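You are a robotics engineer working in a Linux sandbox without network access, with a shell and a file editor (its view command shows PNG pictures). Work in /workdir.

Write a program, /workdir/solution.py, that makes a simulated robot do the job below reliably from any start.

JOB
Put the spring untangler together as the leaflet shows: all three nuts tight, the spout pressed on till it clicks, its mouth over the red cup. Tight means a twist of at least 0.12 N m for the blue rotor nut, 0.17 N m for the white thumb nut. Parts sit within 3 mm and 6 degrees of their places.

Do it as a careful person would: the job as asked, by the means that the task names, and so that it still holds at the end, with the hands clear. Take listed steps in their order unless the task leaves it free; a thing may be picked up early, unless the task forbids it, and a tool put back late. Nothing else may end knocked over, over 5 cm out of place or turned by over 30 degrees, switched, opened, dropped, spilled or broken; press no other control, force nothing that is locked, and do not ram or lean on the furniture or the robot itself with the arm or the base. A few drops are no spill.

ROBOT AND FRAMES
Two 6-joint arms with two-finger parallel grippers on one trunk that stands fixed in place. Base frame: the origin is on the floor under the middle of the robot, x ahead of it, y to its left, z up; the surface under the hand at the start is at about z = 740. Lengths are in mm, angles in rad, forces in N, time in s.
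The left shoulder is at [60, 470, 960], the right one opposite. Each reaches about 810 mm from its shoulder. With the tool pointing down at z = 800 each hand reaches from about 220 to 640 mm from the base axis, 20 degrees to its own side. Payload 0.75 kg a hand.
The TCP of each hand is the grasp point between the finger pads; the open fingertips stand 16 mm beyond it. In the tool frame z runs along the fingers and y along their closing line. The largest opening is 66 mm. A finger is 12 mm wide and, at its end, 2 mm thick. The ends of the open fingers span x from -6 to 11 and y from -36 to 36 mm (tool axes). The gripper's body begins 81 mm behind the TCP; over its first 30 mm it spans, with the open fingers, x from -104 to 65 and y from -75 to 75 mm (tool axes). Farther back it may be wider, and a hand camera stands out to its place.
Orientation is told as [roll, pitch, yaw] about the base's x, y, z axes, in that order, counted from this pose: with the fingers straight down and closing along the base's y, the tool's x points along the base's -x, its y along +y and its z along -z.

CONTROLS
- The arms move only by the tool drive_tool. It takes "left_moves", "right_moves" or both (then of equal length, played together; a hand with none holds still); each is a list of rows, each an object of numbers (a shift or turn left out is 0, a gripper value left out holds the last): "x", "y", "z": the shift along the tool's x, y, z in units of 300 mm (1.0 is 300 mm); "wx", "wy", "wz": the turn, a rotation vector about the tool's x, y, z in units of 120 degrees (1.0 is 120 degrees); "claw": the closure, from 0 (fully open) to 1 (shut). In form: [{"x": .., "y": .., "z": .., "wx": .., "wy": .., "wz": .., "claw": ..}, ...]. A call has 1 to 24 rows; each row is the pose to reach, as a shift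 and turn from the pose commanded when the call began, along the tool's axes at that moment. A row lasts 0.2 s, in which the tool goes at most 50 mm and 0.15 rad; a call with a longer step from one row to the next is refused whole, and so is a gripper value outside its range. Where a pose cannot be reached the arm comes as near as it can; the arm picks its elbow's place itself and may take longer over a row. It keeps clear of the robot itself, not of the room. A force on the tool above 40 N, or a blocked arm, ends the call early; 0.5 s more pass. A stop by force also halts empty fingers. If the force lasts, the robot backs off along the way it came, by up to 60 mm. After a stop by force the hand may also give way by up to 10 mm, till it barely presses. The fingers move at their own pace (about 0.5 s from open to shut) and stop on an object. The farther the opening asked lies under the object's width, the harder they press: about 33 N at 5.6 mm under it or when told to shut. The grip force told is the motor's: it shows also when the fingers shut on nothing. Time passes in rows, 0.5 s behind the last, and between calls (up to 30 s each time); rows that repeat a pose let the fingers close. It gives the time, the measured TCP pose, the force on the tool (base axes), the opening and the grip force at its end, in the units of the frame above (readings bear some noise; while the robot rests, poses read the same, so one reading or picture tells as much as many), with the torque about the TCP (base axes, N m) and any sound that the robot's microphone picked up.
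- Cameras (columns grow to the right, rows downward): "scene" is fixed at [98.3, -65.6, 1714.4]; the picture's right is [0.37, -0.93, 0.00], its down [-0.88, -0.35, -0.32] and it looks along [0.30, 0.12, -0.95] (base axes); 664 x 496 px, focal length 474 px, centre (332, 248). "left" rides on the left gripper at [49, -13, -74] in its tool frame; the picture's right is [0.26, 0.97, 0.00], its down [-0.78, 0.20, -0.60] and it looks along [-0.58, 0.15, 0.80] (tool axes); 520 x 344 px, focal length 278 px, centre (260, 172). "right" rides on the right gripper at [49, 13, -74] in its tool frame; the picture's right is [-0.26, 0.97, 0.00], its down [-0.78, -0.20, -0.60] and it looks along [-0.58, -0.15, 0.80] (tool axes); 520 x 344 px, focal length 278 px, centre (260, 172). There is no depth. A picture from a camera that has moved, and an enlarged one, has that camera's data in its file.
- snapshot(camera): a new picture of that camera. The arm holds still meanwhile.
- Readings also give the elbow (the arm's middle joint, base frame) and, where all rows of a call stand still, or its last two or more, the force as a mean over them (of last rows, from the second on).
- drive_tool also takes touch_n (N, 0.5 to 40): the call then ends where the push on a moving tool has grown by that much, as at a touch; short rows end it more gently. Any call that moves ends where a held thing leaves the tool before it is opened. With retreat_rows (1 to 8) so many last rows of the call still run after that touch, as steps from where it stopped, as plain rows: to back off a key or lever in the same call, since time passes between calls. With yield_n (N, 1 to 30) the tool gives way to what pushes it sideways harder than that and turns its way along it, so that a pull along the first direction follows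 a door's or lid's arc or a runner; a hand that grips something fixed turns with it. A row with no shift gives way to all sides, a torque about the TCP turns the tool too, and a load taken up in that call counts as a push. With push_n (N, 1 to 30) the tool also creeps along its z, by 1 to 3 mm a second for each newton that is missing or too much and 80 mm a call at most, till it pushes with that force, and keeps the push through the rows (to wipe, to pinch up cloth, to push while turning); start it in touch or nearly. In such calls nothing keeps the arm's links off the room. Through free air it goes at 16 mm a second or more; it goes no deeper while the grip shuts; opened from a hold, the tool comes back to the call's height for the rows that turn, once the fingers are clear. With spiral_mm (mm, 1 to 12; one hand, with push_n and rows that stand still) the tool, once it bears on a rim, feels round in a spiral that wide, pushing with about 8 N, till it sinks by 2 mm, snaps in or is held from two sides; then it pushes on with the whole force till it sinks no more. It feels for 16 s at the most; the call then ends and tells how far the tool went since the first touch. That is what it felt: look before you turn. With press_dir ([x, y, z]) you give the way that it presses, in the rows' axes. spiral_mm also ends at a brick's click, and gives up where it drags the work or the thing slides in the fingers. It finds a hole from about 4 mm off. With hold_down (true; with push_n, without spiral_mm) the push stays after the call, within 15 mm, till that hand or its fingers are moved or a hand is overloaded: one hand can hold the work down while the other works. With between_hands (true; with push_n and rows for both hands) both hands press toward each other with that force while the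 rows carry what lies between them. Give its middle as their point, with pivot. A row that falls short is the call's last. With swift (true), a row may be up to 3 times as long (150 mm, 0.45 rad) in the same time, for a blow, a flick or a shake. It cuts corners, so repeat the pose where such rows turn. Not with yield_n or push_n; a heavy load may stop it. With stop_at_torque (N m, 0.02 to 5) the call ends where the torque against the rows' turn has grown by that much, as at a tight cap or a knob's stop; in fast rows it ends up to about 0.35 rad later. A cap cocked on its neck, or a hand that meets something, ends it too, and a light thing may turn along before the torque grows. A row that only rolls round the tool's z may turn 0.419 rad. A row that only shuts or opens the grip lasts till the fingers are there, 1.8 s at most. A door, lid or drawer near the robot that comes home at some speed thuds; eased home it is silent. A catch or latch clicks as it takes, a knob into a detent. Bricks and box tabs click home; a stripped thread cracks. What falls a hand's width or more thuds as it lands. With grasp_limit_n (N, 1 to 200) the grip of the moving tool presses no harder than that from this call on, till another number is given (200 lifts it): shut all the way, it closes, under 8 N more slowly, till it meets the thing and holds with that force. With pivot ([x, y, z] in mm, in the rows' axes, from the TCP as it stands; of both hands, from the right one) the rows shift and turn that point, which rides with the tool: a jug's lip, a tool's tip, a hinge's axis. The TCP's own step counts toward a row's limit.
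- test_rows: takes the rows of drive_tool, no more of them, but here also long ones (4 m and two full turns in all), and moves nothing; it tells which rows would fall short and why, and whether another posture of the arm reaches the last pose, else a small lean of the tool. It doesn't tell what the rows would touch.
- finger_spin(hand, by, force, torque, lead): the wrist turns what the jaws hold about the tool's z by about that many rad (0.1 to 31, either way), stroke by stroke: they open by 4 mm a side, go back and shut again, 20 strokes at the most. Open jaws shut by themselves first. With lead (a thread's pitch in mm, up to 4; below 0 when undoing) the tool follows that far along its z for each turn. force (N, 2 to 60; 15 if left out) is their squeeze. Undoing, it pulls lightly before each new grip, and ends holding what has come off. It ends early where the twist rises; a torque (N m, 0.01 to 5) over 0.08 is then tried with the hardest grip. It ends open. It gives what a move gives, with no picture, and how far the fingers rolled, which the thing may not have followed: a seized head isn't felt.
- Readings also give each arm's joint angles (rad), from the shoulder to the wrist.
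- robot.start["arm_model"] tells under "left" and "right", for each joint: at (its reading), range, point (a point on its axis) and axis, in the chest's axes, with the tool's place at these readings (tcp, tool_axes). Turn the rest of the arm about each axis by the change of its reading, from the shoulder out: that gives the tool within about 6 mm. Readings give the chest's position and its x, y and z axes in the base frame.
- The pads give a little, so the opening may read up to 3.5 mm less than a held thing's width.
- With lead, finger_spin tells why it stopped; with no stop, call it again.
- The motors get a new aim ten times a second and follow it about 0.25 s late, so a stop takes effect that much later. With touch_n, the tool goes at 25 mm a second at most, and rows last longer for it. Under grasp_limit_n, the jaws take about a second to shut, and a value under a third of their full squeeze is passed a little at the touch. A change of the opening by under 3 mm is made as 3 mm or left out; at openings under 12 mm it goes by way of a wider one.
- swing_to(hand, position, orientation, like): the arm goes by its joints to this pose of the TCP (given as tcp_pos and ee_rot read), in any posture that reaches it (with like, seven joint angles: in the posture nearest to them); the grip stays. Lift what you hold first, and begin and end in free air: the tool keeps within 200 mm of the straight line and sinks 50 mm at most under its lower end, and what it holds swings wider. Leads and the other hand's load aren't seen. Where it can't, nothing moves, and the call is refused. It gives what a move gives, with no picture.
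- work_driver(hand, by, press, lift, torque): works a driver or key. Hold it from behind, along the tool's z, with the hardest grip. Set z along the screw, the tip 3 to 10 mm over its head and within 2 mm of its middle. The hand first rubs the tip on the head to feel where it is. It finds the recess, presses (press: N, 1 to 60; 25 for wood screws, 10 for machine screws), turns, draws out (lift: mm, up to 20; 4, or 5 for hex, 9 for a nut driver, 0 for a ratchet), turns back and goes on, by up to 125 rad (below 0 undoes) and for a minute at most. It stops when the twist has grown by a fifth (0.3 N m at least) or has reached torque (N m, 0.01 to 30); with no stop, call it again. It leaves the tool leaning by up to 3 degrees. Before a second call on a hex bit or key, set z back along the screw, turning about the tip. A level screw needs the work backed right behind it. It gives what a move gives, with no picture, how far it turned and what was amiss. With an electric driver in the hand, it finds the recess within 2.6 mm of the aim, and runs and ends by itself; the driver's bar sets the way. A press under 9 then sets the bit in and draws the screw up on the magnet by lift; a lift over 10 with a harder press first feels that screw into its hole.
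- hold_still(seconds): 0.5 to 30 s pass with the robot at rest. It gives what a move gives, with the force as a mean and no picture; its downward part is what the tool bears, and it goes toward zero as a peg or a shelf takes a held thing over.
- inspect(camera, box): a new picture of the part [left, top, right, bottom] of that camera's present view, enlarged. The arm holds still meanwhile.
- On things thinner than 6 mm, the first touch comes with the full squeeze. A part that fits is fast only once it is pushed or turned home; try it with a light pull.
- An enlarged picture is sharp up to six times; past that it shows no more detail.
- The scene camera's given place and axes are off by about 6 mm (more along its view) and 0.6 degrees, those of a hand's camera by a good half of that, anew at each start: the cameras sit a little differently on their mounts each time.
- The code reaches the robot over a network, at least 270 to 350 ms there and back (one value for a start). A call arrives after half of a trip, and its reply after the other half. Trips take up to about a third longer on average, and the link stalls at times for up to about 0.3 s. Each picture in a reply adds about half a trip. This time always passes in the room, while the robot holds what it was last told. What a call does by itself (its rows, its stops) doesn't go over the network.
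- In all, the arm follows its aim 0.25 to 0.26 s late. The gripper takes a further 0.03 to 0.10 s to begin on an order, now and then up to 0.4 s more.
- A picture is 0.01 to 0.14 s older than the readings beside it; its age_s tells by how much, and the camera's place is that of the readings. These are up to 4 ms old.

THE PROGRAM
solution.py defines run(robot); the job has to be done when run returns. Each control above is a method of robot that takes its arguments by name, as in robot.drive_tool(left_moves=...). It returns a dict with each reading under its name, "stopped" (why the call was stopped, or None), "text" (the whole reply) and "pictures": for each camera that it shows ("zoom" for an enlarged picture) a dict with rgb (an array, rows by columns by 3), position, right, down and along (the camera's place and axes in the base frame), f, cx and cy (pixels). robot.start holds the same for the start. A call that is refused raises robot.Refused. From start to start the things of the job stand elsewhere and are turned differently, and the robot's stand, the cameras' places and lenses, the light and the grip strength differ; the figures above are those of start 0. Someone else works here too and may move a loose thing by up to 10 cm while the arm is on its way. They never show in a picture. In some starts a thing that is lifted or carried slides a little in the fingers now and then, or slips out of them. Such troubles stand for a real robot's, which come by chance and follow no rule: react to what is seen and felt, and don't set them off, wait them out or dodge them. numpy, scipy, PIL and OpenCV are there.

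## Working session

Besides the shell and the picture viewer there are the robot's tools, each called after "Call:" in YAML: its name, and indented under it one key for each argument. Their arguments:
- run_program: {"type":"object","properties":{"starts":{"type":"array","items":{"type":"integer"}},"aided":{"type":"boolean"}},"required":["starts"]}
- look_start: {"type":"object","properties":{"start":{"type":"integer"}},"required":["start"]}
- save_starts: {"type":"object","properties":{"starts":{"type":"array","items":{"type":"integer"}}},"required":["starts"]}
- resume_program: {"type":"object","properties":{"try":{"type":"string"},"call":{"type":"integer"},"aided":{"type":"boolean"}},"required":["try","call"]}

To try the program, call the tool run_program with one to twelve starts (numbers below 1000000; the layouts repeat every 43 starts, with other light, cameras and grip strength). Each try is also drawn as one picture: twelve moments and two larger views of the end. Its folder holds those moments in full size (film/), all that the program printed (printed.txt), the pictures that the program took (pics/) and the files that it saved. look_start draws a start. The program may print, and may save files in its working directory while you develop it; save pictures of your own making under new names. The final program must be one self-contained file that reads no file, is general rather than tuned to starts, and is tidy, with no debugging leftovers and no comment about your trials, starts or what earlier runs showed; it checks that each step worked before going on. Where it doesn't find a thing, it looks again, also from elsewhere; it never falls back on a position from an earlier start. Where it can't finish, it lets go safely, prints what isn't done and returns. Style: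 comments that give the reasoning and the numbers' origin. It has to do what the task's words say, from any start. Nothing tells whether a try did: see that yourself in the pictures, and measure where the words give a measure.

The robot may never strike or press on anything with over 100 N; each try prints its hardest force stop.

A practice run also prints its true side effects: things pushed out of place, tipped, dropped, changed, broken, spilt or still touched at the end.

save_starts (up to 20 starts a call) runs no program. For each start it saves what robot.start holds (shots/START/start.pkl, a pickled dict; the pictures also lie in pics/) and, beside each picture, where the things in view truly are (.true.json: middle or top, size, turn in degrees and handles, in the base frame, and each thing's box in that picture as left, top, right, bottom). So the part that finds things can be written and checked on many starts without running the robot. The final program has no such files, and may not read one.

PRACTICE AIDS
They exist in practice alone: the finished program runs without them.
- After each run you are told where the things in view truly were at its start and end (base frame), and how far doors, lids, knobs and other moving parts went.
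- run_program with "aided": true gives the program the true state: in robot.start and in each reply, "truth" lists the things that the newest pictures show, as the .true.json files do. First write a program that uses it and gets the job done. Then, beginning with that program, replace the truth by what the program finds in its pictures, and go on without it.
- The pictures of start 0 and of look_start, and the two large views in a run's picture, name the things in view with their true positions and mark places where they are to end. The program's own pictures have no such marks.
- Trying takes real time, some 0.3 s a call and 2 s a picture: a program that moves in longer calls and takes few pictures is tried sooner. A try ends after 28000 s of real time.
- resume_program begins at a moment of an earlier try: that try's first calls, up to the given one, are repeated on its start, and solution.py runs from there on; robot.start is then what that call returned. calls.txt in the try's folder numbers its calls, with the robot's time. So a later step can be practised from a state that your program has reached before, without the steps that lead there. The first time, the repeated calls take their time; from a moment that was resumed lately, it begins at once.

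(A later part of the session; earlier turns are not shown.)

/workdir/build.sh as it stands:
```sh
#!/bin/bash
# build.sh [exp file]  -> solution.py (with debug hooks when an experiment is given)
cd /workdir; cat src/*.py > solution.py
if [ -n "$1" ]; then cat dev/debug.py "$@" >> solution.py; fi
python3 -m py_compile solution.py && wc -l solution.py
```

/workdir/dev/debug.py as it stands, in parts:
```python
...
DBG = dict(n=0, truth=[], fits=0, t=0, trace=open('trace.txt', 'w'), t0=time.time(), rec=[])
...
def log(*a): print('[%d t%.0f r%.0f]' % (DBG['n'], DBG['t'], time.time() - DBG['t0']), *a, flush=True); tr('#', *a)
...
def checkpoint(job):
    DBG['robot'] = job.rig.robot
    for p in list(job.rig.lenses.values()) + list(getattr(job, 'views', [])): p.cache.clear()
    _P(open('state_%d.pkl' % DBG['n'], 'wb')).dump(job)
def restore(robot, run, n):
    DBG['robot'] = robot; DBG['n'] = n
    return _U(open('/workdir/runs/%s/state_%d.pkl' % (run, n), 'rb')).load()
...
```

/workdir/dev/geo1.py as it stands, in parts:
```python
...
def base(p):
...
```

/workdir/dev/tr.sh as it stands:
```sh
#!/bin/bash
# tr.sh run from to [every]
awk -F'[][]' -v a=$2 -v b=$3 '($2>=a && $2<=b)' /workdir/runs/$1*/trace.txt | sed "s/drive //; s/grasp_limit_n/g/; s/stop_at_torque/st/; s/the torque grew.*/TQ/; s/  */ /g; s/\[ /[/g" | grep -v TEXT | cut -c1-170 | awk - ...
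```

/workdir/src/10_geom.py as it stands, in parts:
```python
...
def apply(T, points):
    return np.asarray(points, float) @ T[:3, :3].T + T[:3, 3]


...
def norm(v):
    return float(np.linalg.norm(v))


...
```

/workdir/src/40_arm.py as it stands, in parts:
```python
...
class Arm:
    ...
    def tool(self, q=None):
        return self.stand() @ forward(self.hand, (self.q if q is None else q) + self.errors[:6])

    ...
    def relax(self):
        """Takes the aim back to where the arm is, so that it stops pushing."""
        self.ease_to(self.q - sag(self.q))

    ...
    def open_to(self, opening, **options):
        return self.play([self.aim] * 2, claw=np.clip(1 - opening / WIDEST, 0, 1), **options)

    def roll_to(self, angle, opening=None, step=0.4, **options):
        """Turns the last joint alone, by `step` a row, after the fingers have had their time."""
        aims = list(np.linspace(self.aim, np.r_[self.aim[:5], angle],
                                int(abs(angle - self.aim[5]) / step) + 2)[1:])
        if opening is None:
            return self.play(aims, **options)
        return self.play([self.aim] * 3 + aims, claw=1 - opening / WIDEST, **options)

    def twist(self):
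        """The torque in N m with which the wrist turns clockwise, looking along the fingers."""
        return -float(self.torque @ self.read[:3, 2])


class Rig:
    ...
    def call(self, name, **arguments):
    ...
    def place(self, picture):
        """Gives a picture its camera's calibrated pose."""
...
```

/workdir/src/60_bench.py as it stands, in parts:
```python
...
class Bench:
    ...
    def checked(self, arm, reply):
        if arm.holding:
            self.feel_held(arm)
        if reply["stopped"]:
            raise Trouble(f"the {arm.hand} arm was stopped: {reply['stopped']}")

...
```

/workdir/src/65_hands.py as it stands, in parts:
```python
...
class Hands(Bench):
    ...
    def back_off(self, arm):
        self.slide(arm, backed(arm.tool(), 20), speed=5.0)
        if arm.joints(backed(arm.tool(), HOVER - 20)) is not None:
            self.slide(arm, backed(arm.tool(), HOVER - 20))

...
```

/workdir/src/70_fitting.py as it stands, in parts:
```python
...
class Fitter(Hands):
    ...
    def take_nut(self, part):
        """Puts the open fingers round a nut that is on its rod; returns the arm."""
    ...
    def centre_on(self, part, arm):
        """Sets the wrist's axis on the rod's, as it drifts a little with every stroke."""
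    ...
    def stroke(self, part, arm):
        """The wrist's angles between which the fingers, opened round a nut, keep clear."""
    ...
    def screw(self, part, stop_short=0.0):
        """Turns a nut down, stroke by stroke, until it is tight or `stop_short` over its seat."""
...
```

View /workdir/pics/a.png

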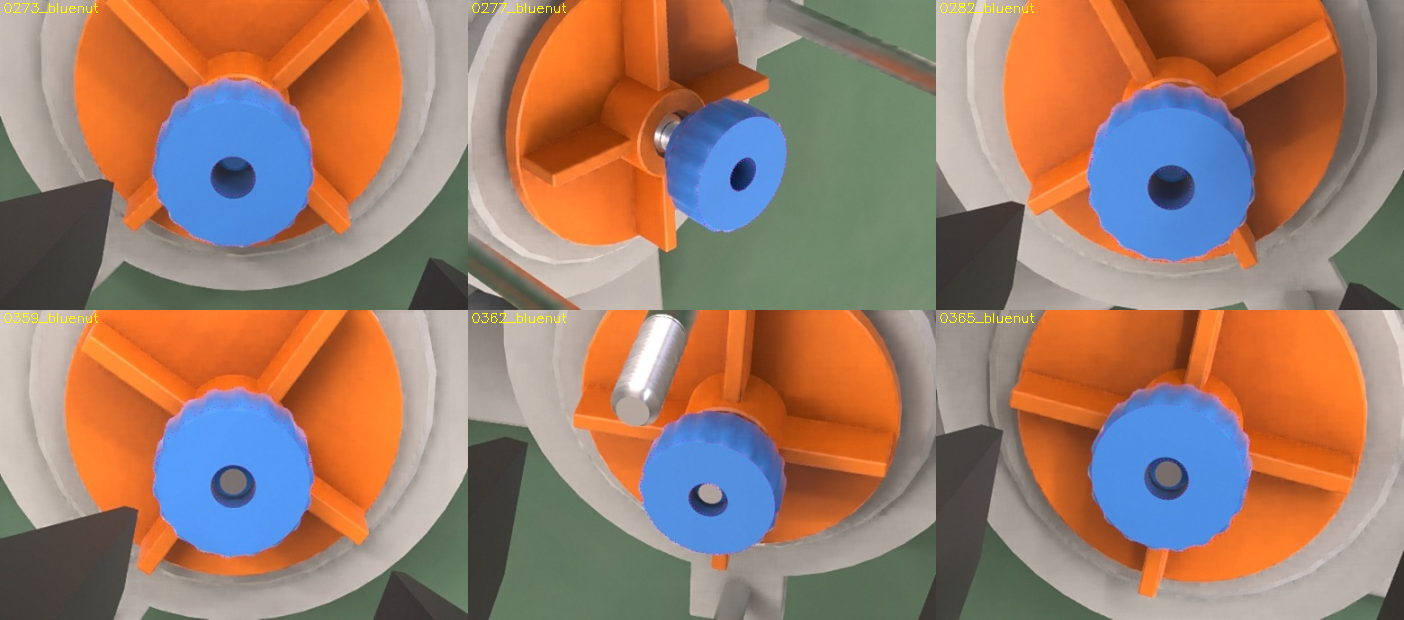

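```bash
cd /workdir && grep "turned\|stroke\|STEP [789]" runs/025_start4/printed.txt | tail -24 | cut -c1-120;  dev/tr.sh 025_start4 895 1015 3 | cut -c1-100
```

```text
[609 t1030 r935]   turned 5.05 False 0.042122075801778416 24.3 [ 0.18  0.15 24.92]
[616 t1045 r952]   turned 4.31 False -0.0035491590312288117 23.2 [-0.29  0.63 25.67]
[620 t1056 r967]   turned 3.56 False 0.05837772108043131 23.2 [-0.2   1.09 22.34]
[626 t1070 r985]   turned 2.81 False -0.008033211436051412 24.3 [-1.55  1.52 20.42]
[632 t1084 r1006]   turned 2.07 False 0.016873947292556687 23.2 [-1.48  1.75 19.2 ]
[637 t1097 r1027]   turned 1.32 False 0.02902782899328007 23.2 [-1.45  1.53 19.82]
[641 t1109 r1049]   turned 0.6 False 0.03375415378988915 23.2 [-0.62  1.86 19.34]
[646 t1115 r1056] STEP 8 screw the second white nut tight
[744 t1289 r1196]   stroke left 1.9000000000000048 -2.8
[748 t1298 r1209]   turned 5.05 False 0.0437329707814618 23.2 [-0.49 -0.58 23.23]
[752 t1309 r1225]   turned 4.31 False 0.0002829557833370366 24.3 [-0.24 -0.93 24.42]
[758 t1324 r1248]   turned 3.56 False 0.036600808957693874 23.2 [-2.34 -0.32 22.45]
[764 t1338 r1268]   turned 2.81 False 0.023480018227093315 24.3 [-3.11 -0.23 21.63]
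[775 t1356 r1293]   turned 2.07 False 0.04314574873159502 23.2 [-1.48 -1.59 22.52]
[782 t1372 r1315]   turned 1.32 False 0.010055806935007128 24.3 [-3.14 -1.08 19.29]
[788 t1387 r1336]   turned 0.58 False 0.054923133981010425 23.2 [-2.74 -0.96 20.97]
[795 t1407 r1370]   turned -0.17 False 0.06392543412824067 24.3 [-2.11 -1.41 18.69]
[800 t1420 r1387]   turned -0.31 True -0.07007793217020578 23.5 [-1.   -1.39 18.58]
[877 t1519 r1643]   turned -0.77 True -0.05908445835232405 23.0 [-2.85 -1.74 15.71]
[882 t1524 r1655] STEP 9 screw the first white nut tight
[889 t1537 r1664]   stroke left 1.9000000000000048 -2.8
[894 t1546 r1672]   turned 0.55 True -0.10494542330722106 24.0 [ 1.17  1.63 21.62]
[971 t1640 r1932]   turned -0.2 True -0.008969723124366646 23.0 [ 0.62  0.19 18.63]
[1015 t1699 r2125]   turned -0.38 True -0.07877491077188974 23.2 [-1.16  0.4  15.16]
[897] l 1 [401.1 191.9 911.6] F [1.1 -0.8 0.3] M [-0.1 -0.03 0.01] o 30.8 0.1 
[899] l 2 [401.3 191.6 911.4] F [3.3 -3. 1.8] M [0.24 0.11 0.01] o 22.7 33.3 {'g': 200} 
[902] l 1 [401.5 191.5 911.3] F [1.5 -0.2 19.3] M [0.09 0.13 0.12] o 22.7 32.9 
[905] l 1 [401.3 191.6 911.2] F [-0.2 0.6 15.9] M [0.1 0.19 0.16] o 22.7 33.0 
[908] l 1 [401.3 191.3 911.2] F [0.6 -0.1 14.2] M [-0.2 0.13 0.21] o 22.7 32.8 
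[911] l 1 [401.2 191.5 911. ] F [2.3 -0.9 18.1] M [0.11 0.2 0.21] o 23.0 33.2 
[914] l 1 [401.3 191.6 910.9] F [-2.3 1.6 17.2] M [0.01 -0.04 0.2 ] o 23.0 33.6 
[917] l 1 [401.4 191.8 910.8] F [-3.6 3.1 16. ] M [0.01 -0.01 0.19] o 23.0 33.7 
[920] l 1 [401.5 192. 910.9] F [1.6 0.2 16.2] M [0.12 0.17 0.22] o 23.0 33.4 
[923] l 1 [401.7 192.1 910.7] F [1.8 0.2 16. ] M [0.04 0.05 0.22] o 23.0 33.1 
[926] l 1 [401.9 192.2 910.6] F [-1.9 1.9 14.4] M [-0.05 -0.05 0.26] o 22.7 32.9 
[929] l 1 [401.9 192.3 910.4] F [1.3 0.1 14.9] M [0.02 0.04 0.26] o 22.7 32.5 
[932] l 2 [402.3 192.5 910.3] F [-0.6 2.3 14.7] M [-0.15 -0.08 0.18] o 23.0 32.7 
[935] l 1 [402.4 192.6 910.2] F [-0.5 1.7 15.1] M [-0.07 0.09 0.28] o 23.0 32.8 
[938] l 1 [402.5 192.5 910.1] F [0.2 0.7 14.7] M [0.03 0.06 0.23] o 23.0 33.2 
[941] l 1 [402.7 192.4 910. ] F [4. -1.3 18.5] M [0.18 0.18 0.34] o 23.0 33.8 
[944] l 2 [402.7 192.4 909.9] F [2.3 -2.5 17.8] M [0.11 0.16 0.1 ] o 23.0 33.2 
[947] l 1 [402.7 192.3 909.8] F [4.7 -2.8 16. ] M [0.17 0.2 0.33] o 23.0 33.0 
[950] l 1 [402.4 192.1 909.7] F [3.6 -2.3 13.4] M [0.14 0.16 0.28] o 23.0 33.5 
[953] l 2 [402.4 192. 909.6] F [2.4 -2. 15.8] M [0.06 0. 0.14] o 23.0 33.1 
[956] l 2 [402.4 191.9 909.6] F [3.4 -1.9 15.1] M [0.06 0.11 0.2 ] o 23.0 33.7 
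[959] l 1 [402.3 191.9 909.6] F [0.3 0. 13.2] M [-0.16 0. 0.39] o 23.2 33.0 
[962] l 2 [402.3 191.8 909.5] F [2.5 -1.3 16.6] M [0.1 -0.03 0.2 ] o 23.2 32.5 
[965] l 2 [402.2 191.8 909.4] F [3.2 -2.8 15.3] M [0.33 0.04 0.25] o 23.0 33.3 
[968] l 2 [402.2 191.7 909.4] F [5.3 -2.5 11.9] M [0.19 -0.02 0.2 ] o 23.0 33.7 
[970] # twists [[0.01 0.02 0.06 0.12 0.12 0.12 0.12 0.12 0.12 0.12 0.12 0.12 0.12 0.12 0.12 0.12 0.1
[972] l 15 [402. 190.8 909. ] F [-0.5 0.5 0.4] M [-0.02 -0.1 -0.02] o 30.0 0.1 
[974] home True 2
[977] l 3 [401.2 191.3 910.2] F [0.4 0.3 17.7] M [-0.05 -0.04 -0.04] o 23.8 32.9 
[980] l 1 [401.3 191.3 909.9] F [0.8 -0.7 15.5] M [0.05 0.06 0.24] o 23.8 32.3 
[983] l 1 [400.6 191.4 907.6] F [0.5 -1.2 12.3] M [-0.06 0.09 0.3 ] o 22.7 33.0 
[986] l 1 [400.7 191.5 907.2] F [-0.8 1.2 14.2] M [-0.15 0.09 0.33] o 22.7 33.1 
[989] l 1 [400.6 191.5 906.9] F [3.7 -2.2 12.8] M [-0.13 0.11 0.29] o 23.0 33.8 
[992] l 2 [400.4 191.3 906.7] F [2.8 -2.5 13.5] M [-0.02 0.18 0.28] o 23.0 33.2 
[995] l 1 [400.4 191.4 906.4] F [3.7 -3.6 13.9] M [0.07 0.08 0.36] o 23.0 32.8 
[998] l 2 [400.3 191.3 906.3] F [2.8 -2.2 9.5] M [-0.04 0. 0.2 ] o 23.0 32.9 
[1001] l 2 [400.4 191.4 906.1] F [-0.4 0.9 11.8] M [-0.08 -0.08 0.23] o 23.0 33.9 
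[1004] l 2 [400.3 191.6 905.9] F [0.3 0.1 11.5] M [-0.04 -0.02 0.24] o 23.0 33.0 
[1007] l 1 [400.3 191.6 905.7] F [0. 0.8 12.4] M [-0.2 0.02 0.28] o 23.0 32.5 
[1010] l 1 [400.3 191.8 905.4] F [-0.5 1.2 11.3] M [0.05 -0.21 0.24] o 23.0 33.0 
[1013] l 2 [400.4 192. 905.3] F [-0.5 0.7 11.5] M [-0.21 -0.03 0.56] o 23.2 32.9 
[1015] l 7 [400.3 192. 905.3] F [0.5 -0.9 1.1] M [0.2 -0.1 -0.08] o 23.2 33.0 
```

```bash
cd /workdir && grep "turned\|stroke\|STEP [789]" runs/025_start9/printed.txt | tail -28 | cut -c1-120;  dev/tr.sh 025_start9 880 945 3 | cut -c1-100; grep "fit base" runs/025_start9/trace.txt | tail -32 | awk '{print $1,$(NF-3),$(NF-2),$(NF-1),$6}' | sed -n 1,32p | column -c 160
```

```text
[512 t822 r747]   turned -0.24 True -0.11125364236152402 22.2 [-0.5   0.52 19.05]
[539 t854 r790]   turned -0.31 True -0.09443951547094726 22.0 [-1.12  0.58 18.45]
[679 t1054 r1006] STEP 7 run the first white nut down
[729 t1133 r1080]   stroke left 1.9000000000000048 -2.8
[736 t1146 r1092]   turned 5.05 False 0.0052117768345999686 23.8 [ 0.36  0.07 25.66]
[740 t1157 r1103]   turned 4.31 False 0.0452326309107921 23.2 [ 0.03  0.06 24.8 ]
[744 t1167 r1115]   turned 3.56 False 0.054586778245681186 24.4 [-0.81  0.27 19.71]
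[749 t1180 r1130]   turned 2.81 False 0.03271402829588206 23.2 [-0.47  0.32 22.02]
[755 t1193 r1143]   turned 2.07 False 0.039027641165930924 24.2 [-0.65  0.45 21.59]
[763 t1209 r1161]   turned 1.32 False 0.04629343976335506 23.2 [-0.77  0.73 19.1 ]
[767 t1219 r1176]   turned 0.6 False 0.017872990124448953 24.2 [-0.9   0.33 18.93]
[772 t1225 r1182] STEP 8 screw the second white nut tight
[837 t1314 r1275]   stroke left 1.9000000000000048 -2.8
[841 t1325 r1295]   turned 5.05 False 0.055387760898540354 24.0 [ 0.5   0.29 24.17]
[846 t1337 r1311]   turned 4.31 False 0.02989906195627122 23.2 [ 1.28  0.2  25.14]
[851 t1348 r1327]   turned 3.56 False 0.04588333657883261 24.4 [ 0.09  0.56 26.26]
[855 t1360 r1342]   turned 2.81 False 0.006274067635323297 23.2 [ 0.19  0.75 24.6 ]
[863 t1375 r1359]   turned 2.07 False -0.031029814910397104 24.2 [ 0.23  0.49 24.06]
[867 t1386 r1375]   turned 1.32 False 0.014213871339696049 23.2 [ 0.13  0.74 21.68]
[875 t1401 r1392]   turned 0.57 False -0.005259514507495152 24.2 [ 0.3   0.49 23.05]
[880 t1418 r1427]   turned -0.17 False 0.04825927952435683 23.6 [-0.73  0.64 20.97]
[884 t1429 r1443]   turned -0.32 True -0.11536796386000268 23.2 [ 1.15  1.57 20.28]
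[959 t1522 r1622]   stroke left 1.9000000000000048 -2.8
[988 t1557 r1686]   turned -0.4 True -0.04019913168563828 23.2 [ 3.18  3.82 17.88]
[996 t1569 r1698] STEP 9 screw the first white nut tight
[1005 t1583 r1707]   stroke left 1.9000000000000048 -2.8
[1012 t1601 r1736]   turned 0.15 True -0.07667958830237945 23.2 [ 0.38 -0.31 21.22]
[1059 t1657 r1884]   turned -0.34 True -0.0812888211099363 23.0 [ 0.5   1.51 16.51]
[881] l 15 [450.8 254.3 910.6] F [0.8 -0.6 -1.1] M [0.01 -0.15 0. ] o 30.8 0.1 
[883] l 2 [450.4 254.2 909.3] F [4.1 -2.6 -0.2] M [0.04 0.08 0.01] o 30.8 0.1 
[885] l 6 [451.6 254.7 909.5] F [1.1 -0.8 1.6] M [0.11 0.06 -0.03] o 30.4 0.0 
[887] l 1 [450.8 253.3 909.6] F [-1.5 0.6 -1. ] M [0.01 -0.14 -0.06] o 30.4 0.1 
[890] l 1 [450.8 253.3 908.7] F [1.2 -1.7 18.1] M [0.15 0.17 0.06] o 23.8 33.1 
[893] l 1 [450.6 253.3 908.5] F [2. -2.2 17. ] M [0.19 0.16 0.19] o 23.8 32.4 
[896] l 1 [450.3 253.3 906.5] F [2.6 -2.8 11.3] M [0.12 0.05 0.27] o 22.8 32.9 
[899] l 2 [450.1 253.3 906.3] F [1.9 -2.8 12.8] M [0.07 0.07 0.17] o 22.8 33.1 
[902] l 1 [450.1 253.3 906.2] F [0.8 -2.2 10.3] M [0.04 -0.09 0.39] o 22.8 33.2 
[905] l 2 [450.1 253.4 906.1] F [3.2 -1.1 11.7] M [0.09 -0.01 0.14] o 22.8 33.2 
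[908] l 2 [450. 253.4 906. ] F [-0.5 -0.9 9.6] M [-0.21 -0.29 0.14] o 22.8 32.9 
[911] l 2 [449.5 253.3 905.8] F [1.7 -1.3 13. ] M [-0.01 -0.06 0.24] o 23.2 33.1 
[914] l 1 [449. 253.2 905.3] F [-1.2 -0.6 14.3] M [0.12 -0.04 0.39] o 23.6 33.0 
[917] l 2 [449. 253.2 905.2] F [-2.1 0. 13. ] M [0.01 -0.15 0.18] o 23.6 32.5 
[920] l 1 [448.3 254. 904.9] F [2.7 -2.1 13.7] M [0.07 -0.09 0.16] o 23.6 32.9 
[923] l 1 [448.5 254.7 904.7] F [0.1 -1.8 12. ] M [-0.09 -0.06 0.21] o 23.6 33.2 
[926] l 1 [447.4 257.5 904. ] F [-7.3 4.2 14.1] M [0.04 -0.21 0.23] o 22.4 33.1 
[929] l 2 [446.9 258.5 903.3] F [-7.1 3.6 13.8] M [0.02 -0.06 0.29] o 22.4 33.2 
[932] l 2 [446.6 259.4 903. ] F [-5.4 2.5 13.3] M [0.05 0. 0.23] o 21.8 32.9 
[935] l 1 [446.7 261.8 902.5] F [-2.4 3.1 12.2] M [0.22 -0.07 -0.03] o 20.4 32.4 
[938] l 1 [449.1 268. 901.6] F [-7.3 6.9 15.3] M [-0.09 0.01 0.04] o 15.0 33.4 
[941] l 1 [454. 273.7 902.1] F [-1.2 1.3 -0.2] M [0.01 -0.12 0. ] o 0.0 24.2 stopped in row 1 (left 
[943] l 2 [453.9 273.6 902. ] F [-1.3 -0.3 -0.2] M [0.03 -0.14 0.02] o 8.0 0.0 {'g': 200} bash: column: command not found
```

```bash
cd /workdir && for r in 025_start4 025_start9; do echo $r; grep "fit base" runs/$r/trace.txt | awk -F'[][]' '$2>600' | sed 's/  */ /g' | cut -c1-110 | tail -32; done
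```

```text
025_start4
[645] fit base left f625 e0.70 p0.79 n410 [-1.43 3.34 -0.39] [-0.01 -0.01 3.5 ] [406.76 142.91 739.55] 0.2s
[709] fit base left f495 e0.81 p0.99 n125 [-0.26 -0.26 0.02] [-0. -0. -0.33] [406.5 142.64 739.57] 0.2s
[712] fit base left f451 e0.85 p0.97 n91 [-0.06 -0. -0.04] [-0.01 0. -0.01] [406.44 142.64 739.53] 0.1s
[733] fit base left f539 e0.69 p0.96 n229 [-0.21 -0.02 0.19] [ 0.06 -0.02 -0.11] [406.24 142.62 739.72] 0.2s
[738] fit base left f410 e0.71 p0.94 n704 [-0.04 -0.33 0.11] [-0.08 0.16 -0. ] [406.2 142.18 739.83] 0.3s
[739] fit base left f417 e0.73 p0.95 n670 [-0.22 -0.23 -0. ] [-0.08 0.14 0.02] [406.24 142.07 739.83] 0.3s
[881] fit base left f463 e0.67 p0.94 n228 [-2.14 -2.09 0.01] [ 0.1 -0.02 -1.25] [404.45 139.98 739.84] 0.2s
[885] fit base left f409 e0.72 p0.96 n691 [-0.33 0.08 0.32] [0.19 0.11 0.21] [404.1 139.89 740.16] 0.2s
[886] fit base left f415 e0.72 p0.95 n680 [-0.14 0.31 0.02] [0.18 0.1 0.06] [404.13 139.91 740.18] 0.2s
[1019] fit base left f508 e0.58 p0.97 n316 [-0.12 0.46 -0.21] [0.03 0.02 0.34] [404.15 140.09 739.97] 0.2s
[1037] fit base left f387 e0.60 p0.26 n225 [-0.32 0.19 -0.02] [0.03 0.03 0.28] [403.85 140.22 739.95] 0.1s
[1040] fit base left f369 e0.65 p0.29 n182 [-0.08 0.19 -0.17] [ 0.02 0.02 -0.05] [403.81 140.36 739.78] 0.1s
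[1053] fit base left f409 e0.69 p0.70 n734 [-0.19 -0.28 -0.14] [ 0.06 -0.1 0.32] [403.67 140.04 739.63] 0.2s
[1056] fit base scene f2222 e0.65 p0.84 n1271 [ 0.49 0.13 -0.65] [-0.14 0.23 -0.42] [404. 140.11 738.98] 0.2s
[1059] fit base scene f2222 e0.65 p0.84 n1270 [ 0.5 0.13 -0.67] [-0.14 0.23 -0.42] [404.02 140.11 738.96] 0.2s
[1062] fit base scene f2222 e0.65 p0.83 n1270 [ 0.5 0.14 -0.67] [-0.14 0.23 -0.43] [404.02 140.11 738.96] 0.2s
[1065] fit base scene f2222 e0.65 p0.84 n1270 [ 0.5 0.13 -0.64] [-0.14 0.22 -0.43] [404.02 140.1 738.99] 0.2s
[1068] fit base scene f2222 e0.65 p0.84 n1270 [ 0.5 0.13 -0.67] [-0.14 0.23 -0.42] [404.01 140.11 738.97] 0.2s
025_start9
[634] fit base left f466 e0.72 p0.00 n68 [ 0.86 0.42 -0.03] [-0.01 -0. -1.34] [489.29 218.28 739.4 ] 0.1s
[635] fit base left f503 e0.69 p0.00 n23 [ 0.18 -0.02 -0.07] [-0. 0. 0.01] [489.17 218.16 739.33] 0.1s
[638] fit base left f457 e0.99 p0.00 n12 [-0.77 0.35 -0. ] [-0. 0. 1.14] [490.08 218.61 739.4 ] 0.2s
[653] fit base scene f2108 e0.62 p0.80 n1371 [-0.71 -2.95 0.08] [ 0.16 -0.21 -1.26] [489.89 218.25 740.08] 0.4
[655] fit base left f450 e0.74 p0.00 n91 [-0.35 -0.42 0. ] [ 0.02 -0.01 -0.12] [489.85 218.96 740. ] 0.1s
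[656] fit base left f531 e0.79 p0.00 n67 [ 0.13 -0.06 0. ] [ 0.04 0. -0.06] [489.7 218.93 740. ] 0.2s
[660] fit base left f537 e0.00 p0.00 n0 [0. 0. 0.] [0. 0. 0.] [489.66 218.97 740. ] 0.0s
[678] fit base left f592 e0.64 p0.97 n270 [-0.68 0.12 -1.03] [ 0.04 -0.04 -0.48] [490.2 219.4 738.98] 0.1s
[699] fit base left f386 e0.68 p1.00 n144 [-0.08 0.72 0.01] [ 0.03 -0.02 0.98] [490.79 219.07 738.98] 0.1s
[702] fit base left f336 e0.73 p1.00 n124 [-0.04 -0.01 -0.05] [ 0.03 -0.02 -0.09] [490.8 219.16 738.93] 0.1s
[716] fit base left f453 e0.60 p0.97 n259 [0.45 0. 0.69] [ 0. -0.01 0.02] [490.49 218.87 739.62] 0.1s
[720] fit base left f473 e0.59 p0.96 n228 [0.04 0.1 0.06] [-0.05 -0.03 -0.11] [490.55 218.79 739.68] 0.1s
[721] fit base left f490 e0.58 p0.96 n226 [-0.05 -0.02 0.01] [-0.03 -0.03 -0.06] [490.67 218.82 739.69] 0.1s
[771] fit base left f486 e0.64 p0.83 n640 [-0.33 -0.24 0.01] [ 0.14 -0.11 -0.09] [490.77 219.22 739.7 ] 0.1s
[789] fit base left f368 e0.61 p0.93 n683 [ 1.13 -0.67 -0.15] [-0.09 -0.13 0.19] [489.46 219.09 739.55] 0.1s
[792] fit base left f353 e0.63 p0.86 n652 [ 0.26 0.23 -0.1 ] [-0.09 -0.05 0.21] [489.7 218.81 739.45] 0.2s
[825] fit base left f389 e0.62 p0.93 n838 [ 0.37 -0.84 -0.05] [-0.13 -0.17 -0.05] [488.98 219.04 739.4 ] 0.1s
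[829] fit base left f386 e0.62 p0.93 n819 [ 0.06 0.02 -0.03] [-0.14 -0.14 -0.12] [489.28 219.06 739.37] 0.2s
[830] fit base left f392 e0.62 p0.94 n784 [ 0.23 -0.07 -0.14] [-0.13 -0.13 -0.03] [489.39 218.95 739.22] 0.1s
[947] fit base scene f2149 e0.72 p0.88 n1067 [ 0.35 -0.75 0.07] [ 0.23 -0.33 0.35] [488.89 219.19 739.29] 0.4s
[953] fit base left f378 e0.63 p0.93 n819 [-0.06 -1.49 0.02] [-0.14 -0.12 0.55] [488.6 219.98 739.24] 0.2s
[954] fit base left f385 e0.63 p0.94 n783 [ 0.3 -0.31 -0.07] [-0.15 -0.14 0.01] [488.46 219.96 739.17] 0.3s
[992] fit base left f457 e0.60 p0.96 n428 [-0.45 0.08 -0.09] [ 0.05 -0.07 -0.05] [489.12 220.26 739.08] 0.2s
[995] fit base left f604 e0.55 p0.93 n696 [ 0.79 -0.4 -0.13] [-0.09 -0.07 0.44] [488.31 220.05 738.94] 0.2s
[999] fit base left f458 e0.58 p0.97 n242 [-0.42 0.76 0.5 ] [-0.03 -0.03 -0.32] [489.34 219.87 739.44] 0.2s
[1000] fit base left f473 e0.59 p0.97 n240 [ 0.06 -0.2 0.3 ] [-0.02 -0.02 0. ] [489.22 219.95 739.74] 0.1s
[1063] fit base left f533 e0.64 p0.95 n381 [-0.48 0.13 -0.03] [ 0.13 -0.07 -0.4 ] [489.68 220.22 739.71] 0.1s
[1093] fit base left f393 e0.74 p1.00 n470 [ 0.09 0.75 -1.08] [ 0.05 -0.05 0.1 ] [490.1 219.87 738.63] 0.1s
[1096] fit base left f367 e0.63 p0.92 n466 [-0.26 -0. -0.24] [ 0.07 -0.08 0.27] [490.27 220.19 738.39] 0.1s
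[1114] fit base left f420 e0.58 p0.59 n1173 [-0.18 0.14 0.31] [ 0.1 -0.14 0.42] [490.49 220.4 738.71] 0.2s
[1159] fit base left f590 e0.54 p0.95 n335 [ 1.52 -0.25 0.35] [ 0.07 -0.1 -0.47] [489.35 219.66 739.06] 0.2s
[1162] fit base left f551 e0.56 p0.96 n336 [-0.06 0.09 0.25] [ 0.09 -0.06 0.07] [489.47 219.84 739.31] 0.2s
```

```bash
cd /workdir && ls runs | tr '\n' ' '; grep -h "twist\|tight" runs/02[0-3]*/printed.txt | cut -c1-420 | tail -24
```

```text
002_start1 003_start1 004_start1 005_start1 006_start1 007_start1 008_start1 009_start1 010_start1 010_start4 010_start8 011_start1 011_start4 012_start4 013_start1 013_start4 014_start4 015_start4 016_start4 017_start4 018_start4 019_start4 020_start4 021_start4 021_start8 022_start4 023_start4 024_start0 024_start11 024_start14 024_start15 024_start17 024_start2 024_start3 024_start6 024_start7 024_start8 025_start1 025_start4 025_start5 025_start9 [666 t1189 r446]   tightened to 0.38 N m [0.   0.26 0.31 0.27 0.25 0.32 0.31 0.24 0.27 0.37 0.33 0.32 0.26 0.3  0.3  0.25 0.34 0.32 0.3  0.28 0.34 0.27 0.25 0.31 0.28 0.2  0.37 0.31 0.25 0.4  0.28 0.3  0.25 0.36 0.38]
[767 t1359 r744]   tightened to 0.39 N m [0.   0.28 0.42 0.39]
```

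```bash
cd /workdir && grep -h "heard" runs/*/trace.txt | cut -c1-100 | sort | uniq -c | head; ls runs/025_start4/*.pkl; cat > dev/exp6.py <<'EOF'
def nut_truth(job, arm, part):
    job.rig.call('snapshot', camera=arm.hand)
    at = apply(job.base.T, part.place[:3, 3])
    ts = sorted([t for t in DBG['truth'] if t['name'] == 'white thumb nut'], key=lambda t: norm(np.array(t['centre']) - at))
    b = [t for t in DBG['truth'] if t['name'] == 'untangler base']; l = [t for t in DBG['truth'] if t['name'] == 'black drum lid']
    return 'nut yaw %.0f z %s' % (ts[0]['yaw'], ts[0]['foot_top_z'][0]) + (' base %s %.0f' % (b[0]['centre'][:2], b[0]['yaw']) if b else '') + (' lid tilt %s' % l[0]['tilt'] if l else '')
def ladder(job, part, torques, way=1, speed=0.06):
    arm = job.take_nut(part); job.centre_on(part, arm); first, last = job.stroke(part, arm)
    if way < 0: first, last = last, first
    job.checked(arm, arm.roll_to(first, 30)); job.centre_on(part, arm)
    arm.open_to(0, grasp_limit_n=200); log('start', nut_truth(job, arm, part), 'q5 %.3f' % arm.q[5], arm.opening)
    for t in torques:
        for k in range(3):
            q0 = arm.q[5]; r = arm.roll_to(last, step=speed, stop_at_torque=t); part.height -= way * abs(arm.q[5] - q0) / 2 / PI
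            log('  t', t, 'stop' if r['stopped'] else 'END', 'turned %.0f deg' % ((arm.q[5] - q0) / DEG), 'h %.2f' % part.height, 'tw %.2f' % arm.twist(), 'o', arm.opening, (arm.tool() - job.base.T @ part.place)[:3, 3], nut_truth(job, arm, part))
            if r['stopped']: break
            job.checked(arm, arm.roll_to(first, 30)); job.centre_on(part, arm); arm.open_to(0, grasp_limit_n=200)
    arm.relax(); arm.open_to(30); job.back_off(arm)
def run(robot):
    job = restore(robot, '025_start4', 646); A, B = job.parts[4:6]
    try:
        job.add(B); job.screw(B, 0.6); checkpoint(job); log('CHECKPOINT')
        log('B'); ladder(job, B, [.1, .15, .2, .25, .25])
        log('A'); ladder(job, A, [.1, .15, .2, .25, .25, .3, .3, .35])
        log('B'); ladder(job, B, [.1, .15, .2, .25, .3, .35]); checkpoint(job); log('CHECKPOINT')
        log('undo A'); ladder(job, A, [.08, .12, .16, .2, .25], -1, 0.02)
    except Exception: log(traceback.format_exc()[-1500:])
EOF
./build.sh dev/exp6.py; sed -n 645,648p runs/025_start4/calls.txt
```

```text
      1 [1180]    TEXT heard: snap
      1 [571]    TEXT heard: thud
runs/025_start4/homes.pkl
runs/025_start4/moves.pkl
runs/025_start4/state_0.pkl
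runs/025_start4/state_1020.pkl
runs/025_start4/state_1054.pkl
runs/025_start4/state_149.pkl
runs/025_start4/state_198.pkl
runs/025_start4/state_244.pkl
runs/025_start4/state_477.pkl
runs/025_start4/state_514.pkl
runs/025_start4/state_549.pkl
runs/025_start4/state_646.pkl
runs/025_start4/state_86.pkl
runs/025_start4/state_882.pkl
2621 solution.py
645 1115.6 s inspect
646 1116.4 s inspect
647 1121.2 s drive_tool
648 1127.0 s drive_tool
```

Call:
resume_program:
  try: "025_start4"
  call: 646
  aided: true

```text
start 4: the program ran to its end; ended at 1706 s after 330 calls; force stops 0; side effects: none; picture: runs/026_start4/film.png
truly, at the start (base frame, mm): untangler base middle [468.0, 55.0, 823.0], turned 6.0 degrees; orange rotor middle [418.0, 176.0, 748.0], turned 81.0 degrees; clear drum middle [437.0, 293.0, 775.0], turned -150.0 degrees; black drum lid middle [294.0, 319.0, 751.0], turned -90.0 degrees; red catch cup middle [283.0, -138.0, 764.0], turned 159.0 degrees; yellow funnel middle [305.0, 0.0, 766.0], turned 119.0 degrees; blue rotor nut middle [413.0, -185.0, 747.0], turned -90.0 degrees; white thumb nut middle [385.0, -97.0, 747.0], turned 46.0 degrees; white thumb nut middle [259.0, 135.0, 747.0], turned -153.0 degrees; grey outlet spout middle [320.0, 136.0, 749.0], turned 93.0 degrees; brass thumb nut middle [413.0, -233.0, 747.0], turned -90.0 degrees; ram bar middle [350.0, -290.0, 747.0], turned -90.0 degrees; steel lever middle [280.0, -293.0, 754.0], turned 180.0 degrees; peg board middle [485.0, -101.0, 759.0], turned -90.0 degrees; red spacer middle [473.0, -235.0, 750.0], turned -90.0 degrees; brass thumb nut middle [413.0, -293.0, 747.0], turned -90.0 degrees
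truly, at the end (base frame, mm): untangler base middle [436.0, 142.0, 823.0], turned 3.0 degrees; orange rotor middle [402.0, 141.0, 829.0], turned 18.0 degrees; clear drum middle [402.0, 140.0, 847.0], turned 90.0 degrees; black drum lid middle [403.0, 141.0, 893.0], turned 3.0 degrees; red catch cup middle [283.0, -138.0, 764.0], turned 159.0 degrees; yellow funnel middle [305.0, 0.0, 766.0], turned 119.0 degrees; white thumb nut middle [405.0, 89.0, 897.0], turned 47.0 degrees; white thumb nut middle [399.0, 192.0, 897.0], turned -76.0 degrees; grey outlet spout middle [319.0, 136.0, 749.0], turned 93.0 degrees; black ball knob middle [280.0, -440.0, 753.0], turned -90.0 degrees; steel lever middle [280.0, -293.0, 754.0], turned 180.0 degrees; leaflet middle [707.0, 48.0, 873.0], turned -83.0 degrees; brass die middle [350.0, -440.0, 751.0], turned -90.0 degrees; peg board middle [485.0, -101.0, 759.0], turned -90.0 degrees; ram bar middle [350.0, -290.0, 747.0], turned -90.0 degrees; brass thumb nut middle [413.0, -293.0, 747.0], turned -90.0 degrees
6 16.9 ] nut yaw -66 z 890.0 base [436.0, 143.0] 3 lid tilt 0
[902 t1596 r1626]   t 0.3 stop turned -3 deg h -0.35 tw -0.22 o 23.0 [-3.85  1.86 16.9 ] nut yaw -71 z 890.0 base [436.0, 143.0] 3 lid tilt 0
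[904 t1598 r1632]   t 0.3 stop turned -3 deg h -0.36 tw -0.26 o 23.0 [-3.84  2.05 16.92] nut yaw -75 z 890.0 base [436.0, 143.0] 3 lid tilt 0
[906 t1601 r1638]   t 0.35 stop turned -2 deg h -0.37 tw -0.19 o 23.0 [-3.95  2.05 16.91] nut yaw -77 z 890.0 base [436.0, 143.0] 3 lid tilt 0
[910 t1608 r1647] B
[915 t1615 r1654]   seat white nut 0.556529116625055 1.0 100 [ 0.03  0.1  -0.67 -0.08  0.13  0.  ]
[930 t1637 r1675] start nut yaw 46 z 890.0 base [436.0, 142.0] 3 lid tilt 0 q5 1.953 23.8
[932 t1639 r1680]   t 0.1 stop turned -2 deg h -0.56 tw -0.34 o 23.8 [ 0.13 -0.98 21.63] nut yaw 46 z 890.0 base [436.0, 142.0] 3 lid tilt 0
[934 t1641 r1685]   t 0.15 stop turned -2 deg h -0.56 tw -0.33 o 23.8 [ 0.13 -0.79 21.73] nut yaw 47 z 890.0 base [436.0, 142.0] 3 lid tilt 0
[936 t1643 r1691]   t 0.2 stop turned -4 deg h -0.57 tw -0.40 o 23.8 [ 0.23 -0.69 21.63] nut yaw 47 z 890.0 base [436.0, 142.0] 3 lid tilt 0
[938 t1646 r1700]   t 0.25 stop turned -12 deg h -0.61 tw -0.24 o 22.7 [ 0.24 -0.71 21.76] nut yaw 47 z 890.0 base [436.0, 142.0] 3 lid tilt 0
[940 t1648 r1706]   t 0.3 stop turned -2 deg h -0.61 tw -0.19 o 23.0 [ 0.15 -0.81 21.78] nut yaw 47 z 890.0 base [436.0, 142.0] 3 lid tilt 0
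[942 t1651 r1713]   t 0.35 stop turned -2 deg h -0.62 tw -0.15 o 23.0 [-0.04 -1.12 21.81] nut yaw 47 z 890.0 base [436.0, 142.0] 3 lid tilt 0
[946 t1658 r1722] CHECKPOINT
[946 t1658 r1722] undo A
[951 t1666 r1730]   seat white nut 0.5087500023563967 1.0 101 [-0.39  0.04 -0.29  0.   -0.14 -0.  ]
[962 t1684 r1744] start nut yaw -76 z 890.0 base [436.0, 142.0] 3 lid tilt 0 q5 -2.769 23.8
[964 t1685 r1750]   t 0.08 stop turned 1 deg h -0.36 tw 0.06 o 23.8 [-1.37  0.22 18.63] nut yaw -76 z 890.0 base [436.0, 142.0] 3 lid tilt 0
[966 t1688 r1757]   t 0.12 stop turned 1 deg h -0.36 tw 0.08 o 23.8 [-1.26  0.11 18.63] nut yaw -76 z 890.0 base [436.0, 142.0] 3 lid tilt 0
[968 t1690 r1764]   t 0.16 stop turned 1 deg h -0.36 tw 0.09 o 23.5 [-1.16  0.02 18.63] nut yaw -76 z 890.0 base [436.0, 142.0] 3 lid tilt 0
[970 t1696 r1781]   t 0.2 stop turned 11 deg h -0.33 tw 0.03 o 23.0 [-1.48 -0.16 18.6 ] nut yaw -76 z 890.0 base [436.0, 142.0] 3 lid tilt 0
[972 t1698 r1788]   t 0.25 stop turned 1 deg h -0.33 tw -0.03 o 23.0 [-1.51 -0.26 18.57] nut yaw -76 z 890.0 base [436.0, 142.0] 3 lid tilt 0
```

```bash
cd /workdir && sed -n '/CHECKPOINT/,$p' runs/026_start4/printed.txt | cut -c1-150 | head -30; dev/tr.sh 026_start4 930 942; grep -l "heard: thud" runs/*/trace.txt
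```

```text
[811 t1416 r1304] CHECKPOINT
[811 t1416 r1304] B
[817 t1432 r1314]   seat white nut 0.5496508919215131 1.0 101 [ 0.27  0.2  -0.01 -0.05  0.1  -0.  ]
[834 t1457 r1330] start nut yaw 92 z 891.0 base [438.0, 140.0] 2 lid tilt 0 q5 1.911 23.2
[839 t1478 r1396]   t 0.1 END turned -269 deg h -0.15 tw 0.01 o 23.0 [-0.74 -0.89 20.  ] nut yaw -173 z 890.0 base [438.0, 140.0] 1 lid tilt 0
[848 t1501 r1438]   t 0.1 stop turned -124 deg h -0.49 tw -0.11 o 23.8 [-1.83 -1.   19.24] nut yaw 63 z 890.0 base [437.0, 140.0] 1 lid tilt 1
[850 t1503 r1444]   t 0.15 stop turned -5 deg h -0.51 tw -0.06 o 23.8 [-1.73 -1.11 19.16] nut yaw 57 z 890.0 base [437.0, 140.0] 1 lid tilt 1
[852 t1505 r1450]   t 0.2 stop turned -7 deg h -0.53 tw -0.07 o 23.8 [-1.82 -1.12 19.17] nut yaw 50 z 890.0 base [437.0, 140.0] 1 lid tilt 1
[854 t1507 r1455]   t 0.25 stop turned -4 deg h -0.54 tw -0.29 o 23.8 [-1.82 -1.11 19.18] nut yaw 47 z 890.0 base [437.0, 140.0] 1 lid tilt 1
[856 t1510 r1461]   t 0.25 stop turned -4 deg h -0.55 tw -0.22 o 23.8 [-1.81 -1.13 19.2 ] nut yaw 43 z 890.0 base [437.0, 140.0] 1 lid tilt 1
[860 t1517 r1469] A
[865 t1521 r1475]   seat white nut 0.46906044514721645 1.0 101 [-0.65 -0.15 -0.42  0.09 -0.15 -0.  ]
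[878 t1542 r1496] start nut yaw -85 z 891.0 base [437.0, 142.0] 2 lid tilt 1 q5 1.899 23.8
[883 t1565 r1556]   t 0.1 END turned -268 deg h -0.14 tw 0.10 o 23.5 [-3.28  1.98 16.16] nut yaw 9 z 890.0 base [436.0, 143.0] 3 lid tilt 0
[892 t1584 r1590]   t 0.1 stop turned -41 deg h -0.26 tw -0.10 o 23.2 [-3.58  1.1  17.15] nut yaw -35 z 890.0 base [436.0, 143.0] 3 lid tilt 0
[894 t1586 r1598]   t 0.15 stop turned -6 deg h -0.28 tw -0.05 o 23.2 [-3.67  1.19 17.17] nut yaw -42 z 890.0 base [436.0, 143.0] 3 lid tilt 0
[896 t1589 r1605]   t 0.2 stop turned -7 deg h -0.29 tw -0.14 o 23.0 [-3.87  1.38 17.17] nut yaw -49 z 890.0 base [436.0, 143.0] 3 lid tilt 0
[898 t1592 r1612]   t 0.25 stop turned -9 deg h -0.32 tw -0.14 o 23.0 [-3.96  1.57 17.18] nut yaw -58 z 890.0 base [436.0, 143.0] 3 lid tilt 0
[900 t1594 r1620]   t 0.25 stop turned -7 deg h -0.34 tw -0.15 o 23.0 [-3.85  1.86 16.9 ] nut yaw -66 z 890.0 base [436.0, 143.0] 3 lid tilt 0
[902 t1596 r1626]   t 0.3 stop turned -3 deg h -0.35 tw -0.22 o 23.0 [-3.85  1.86 16.9 ] nut yaw -71 z 890.0 base [436.0, 143.0] 3 lid tilt 0
[904 t1598 r1632]   t 0.3 stop turned -3 deg h -0.36 tw -0.26 o 23.0 [-3.84  2.05 16.92] nut yaw -75 z 890.0 base [436.0, 143.0] 3 lid tilt 0
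[906 t1601 r1638]   t 0.35 stop turned -2 deg h -0.37 tw -0.19 o 23.0 [-3.95  2.05 16.91] nut yaw -77 z 890.0 base [436.0, 143.0] 3 lid tilt 0
[910 t1608 r1647] B
[915 t1615 r1654]   seat white nut 0.556529116625055 1.0 100 [ 0.03  0.1  -0.67 -0.08  0.13  0.  ]
[930 t1637 r1675] start nut yaw 46 z 890.0 base [436.0, 142.0] 3 lid tilt 0 q5 1.953 23.8
[932 t1639 r1680]   t 0.1 stop turned -2 deg h -0.56 tw -0.34 o 23.8 [ 0.13 -0.98 21.63] nut yaw 46 z 890.0 base [436.0, 142.0] 3 lid tilt 0
[934 t1641 r1685]   t 0.15 stop turned -2 deg h -0.56 tw -0.33 o 23.8 [ 0.13 -0.79 21.73] nut yaw 47 z 890.0 base [436.0, 142.0] 3 lid tilt 0
[936 t1643 r1691]   t 0.2 stop turned -4 deg h -0.57 tw -0.40 o 23.8 [ 0.23 -0.69 21.63] nut yaw 47 z 890.0 base [436.0, 142.0] 3 lid tilt 0
[938 t1646 r1700]   t 0.25 stop turned -12 deg h -0.61 tw -0.24 o 22.7 [ 0.24 -0.71 21.76] nut yaw 47 z 890.0 base [436.0, 142.0] 3 lid tilt 0
[940 t1648 r1706]   t 0.3 stop turned -2 deg h -0.61 tw -0.19 o 23.0 [ 0.15 -0.81 21.78] nut yaw 47 z 890.0 base [436.0, 142.0] 3 lid tilt 0
[930] # start nut yaw 46 z 890.0 base [436.0, 142.0] 3 lid tilt 0 q5 1.953 23.8
[931] l 24 [404.2 86.5 911.7] F [-0.3 1.4 -0.6] M [-0.22 -0.12 -0.35] o 23.8 33.3 {'st': 0.1} stopped in row 3 (left hand): TQ
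[932] # t 0.1 stop turned -2 deg h -0.56 tw -0.34 o 23.8 [0.13 -0.98 21.63] nut yaw 46 z 890.0 base [436.0, 142.0] 3 lid tilt 0
[933] l 24 [404.2 86.7 911.8] F [-1.5 1.1 -0.1] M [-0.18 -0.11 -0.34] o 23.8 32.9 {'st': 0.15} stopped in row 3 (left hand): TQ
[934] # t 0.15 stop turned -2 deg h -0.56 tw -0.33 o 23.8 [0.13 -0.79 21.73] nut yaw 47 z 890.0 base [436.0, 142.0] 3 lid tilt 0
[935] l 24 [404.3 86.8 911.7] F [-0.1 1.1 0.3] M [-0.21 -0.14 -0.41] o 23.8 32.6 {'st': 0.2} stopped in row 4 (left hand): TQ
[936] # t 0.2 stop turned -4 deg h -0.57 tw -0.40 o 23.8 [0.23 -0.69 21.63] nut yaw 47 z 890.0 base [436.0, 142.0] 3 lid tilt 0
[937] l 24 [404.3 86.7 911.8] F [-4. 6. 0.] M [-0.12 -0.17 -0.25] o 22.7 33.0 {'st': 0.25} stopped in row 6 (left hand): TQ
[938] # t 0.25 stop turned -12 deg h -0.61 tw -0.24 o 22.7 [0.24 -0.71 21.76] nut yaw 47 z 890.0 base [436.0, 142.0] 3 lid tilt 0
[939] l 24 [404.2 86.6 911.8] F [-0.5 0.4 0.2] M [-0.2 -0.12 -0.2 ] o 23.0 32.6 {'st': 0.3} stopped in row 4 (left hand): TQ
[940] # t 0.3 stop turned -2 deg h -0.61 tw -0.19 o 23.0 [0.15 -0.81 21.78] nut yaw 47 z 890.0 base [436.0, 142.0] 3 lid tilt 0
[941] l 24 [404.1 86.3 911.8] F [-1.7 0.4 0.4] M [-0.06 -0.06 -0.15] o 23.0 33.5 {'st': 0.35} stopped in row 4 (left hand): TQ
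[942] # t 0.35 stop turned -2 deg h -0.62 tw -0.15 o 23.0 [-0.04 -1.12 21.81] nut yaw 47 z 890.0 base [436.0, 142.0] 3 lid tilt 0
runs/020_start4/trace.txt
```

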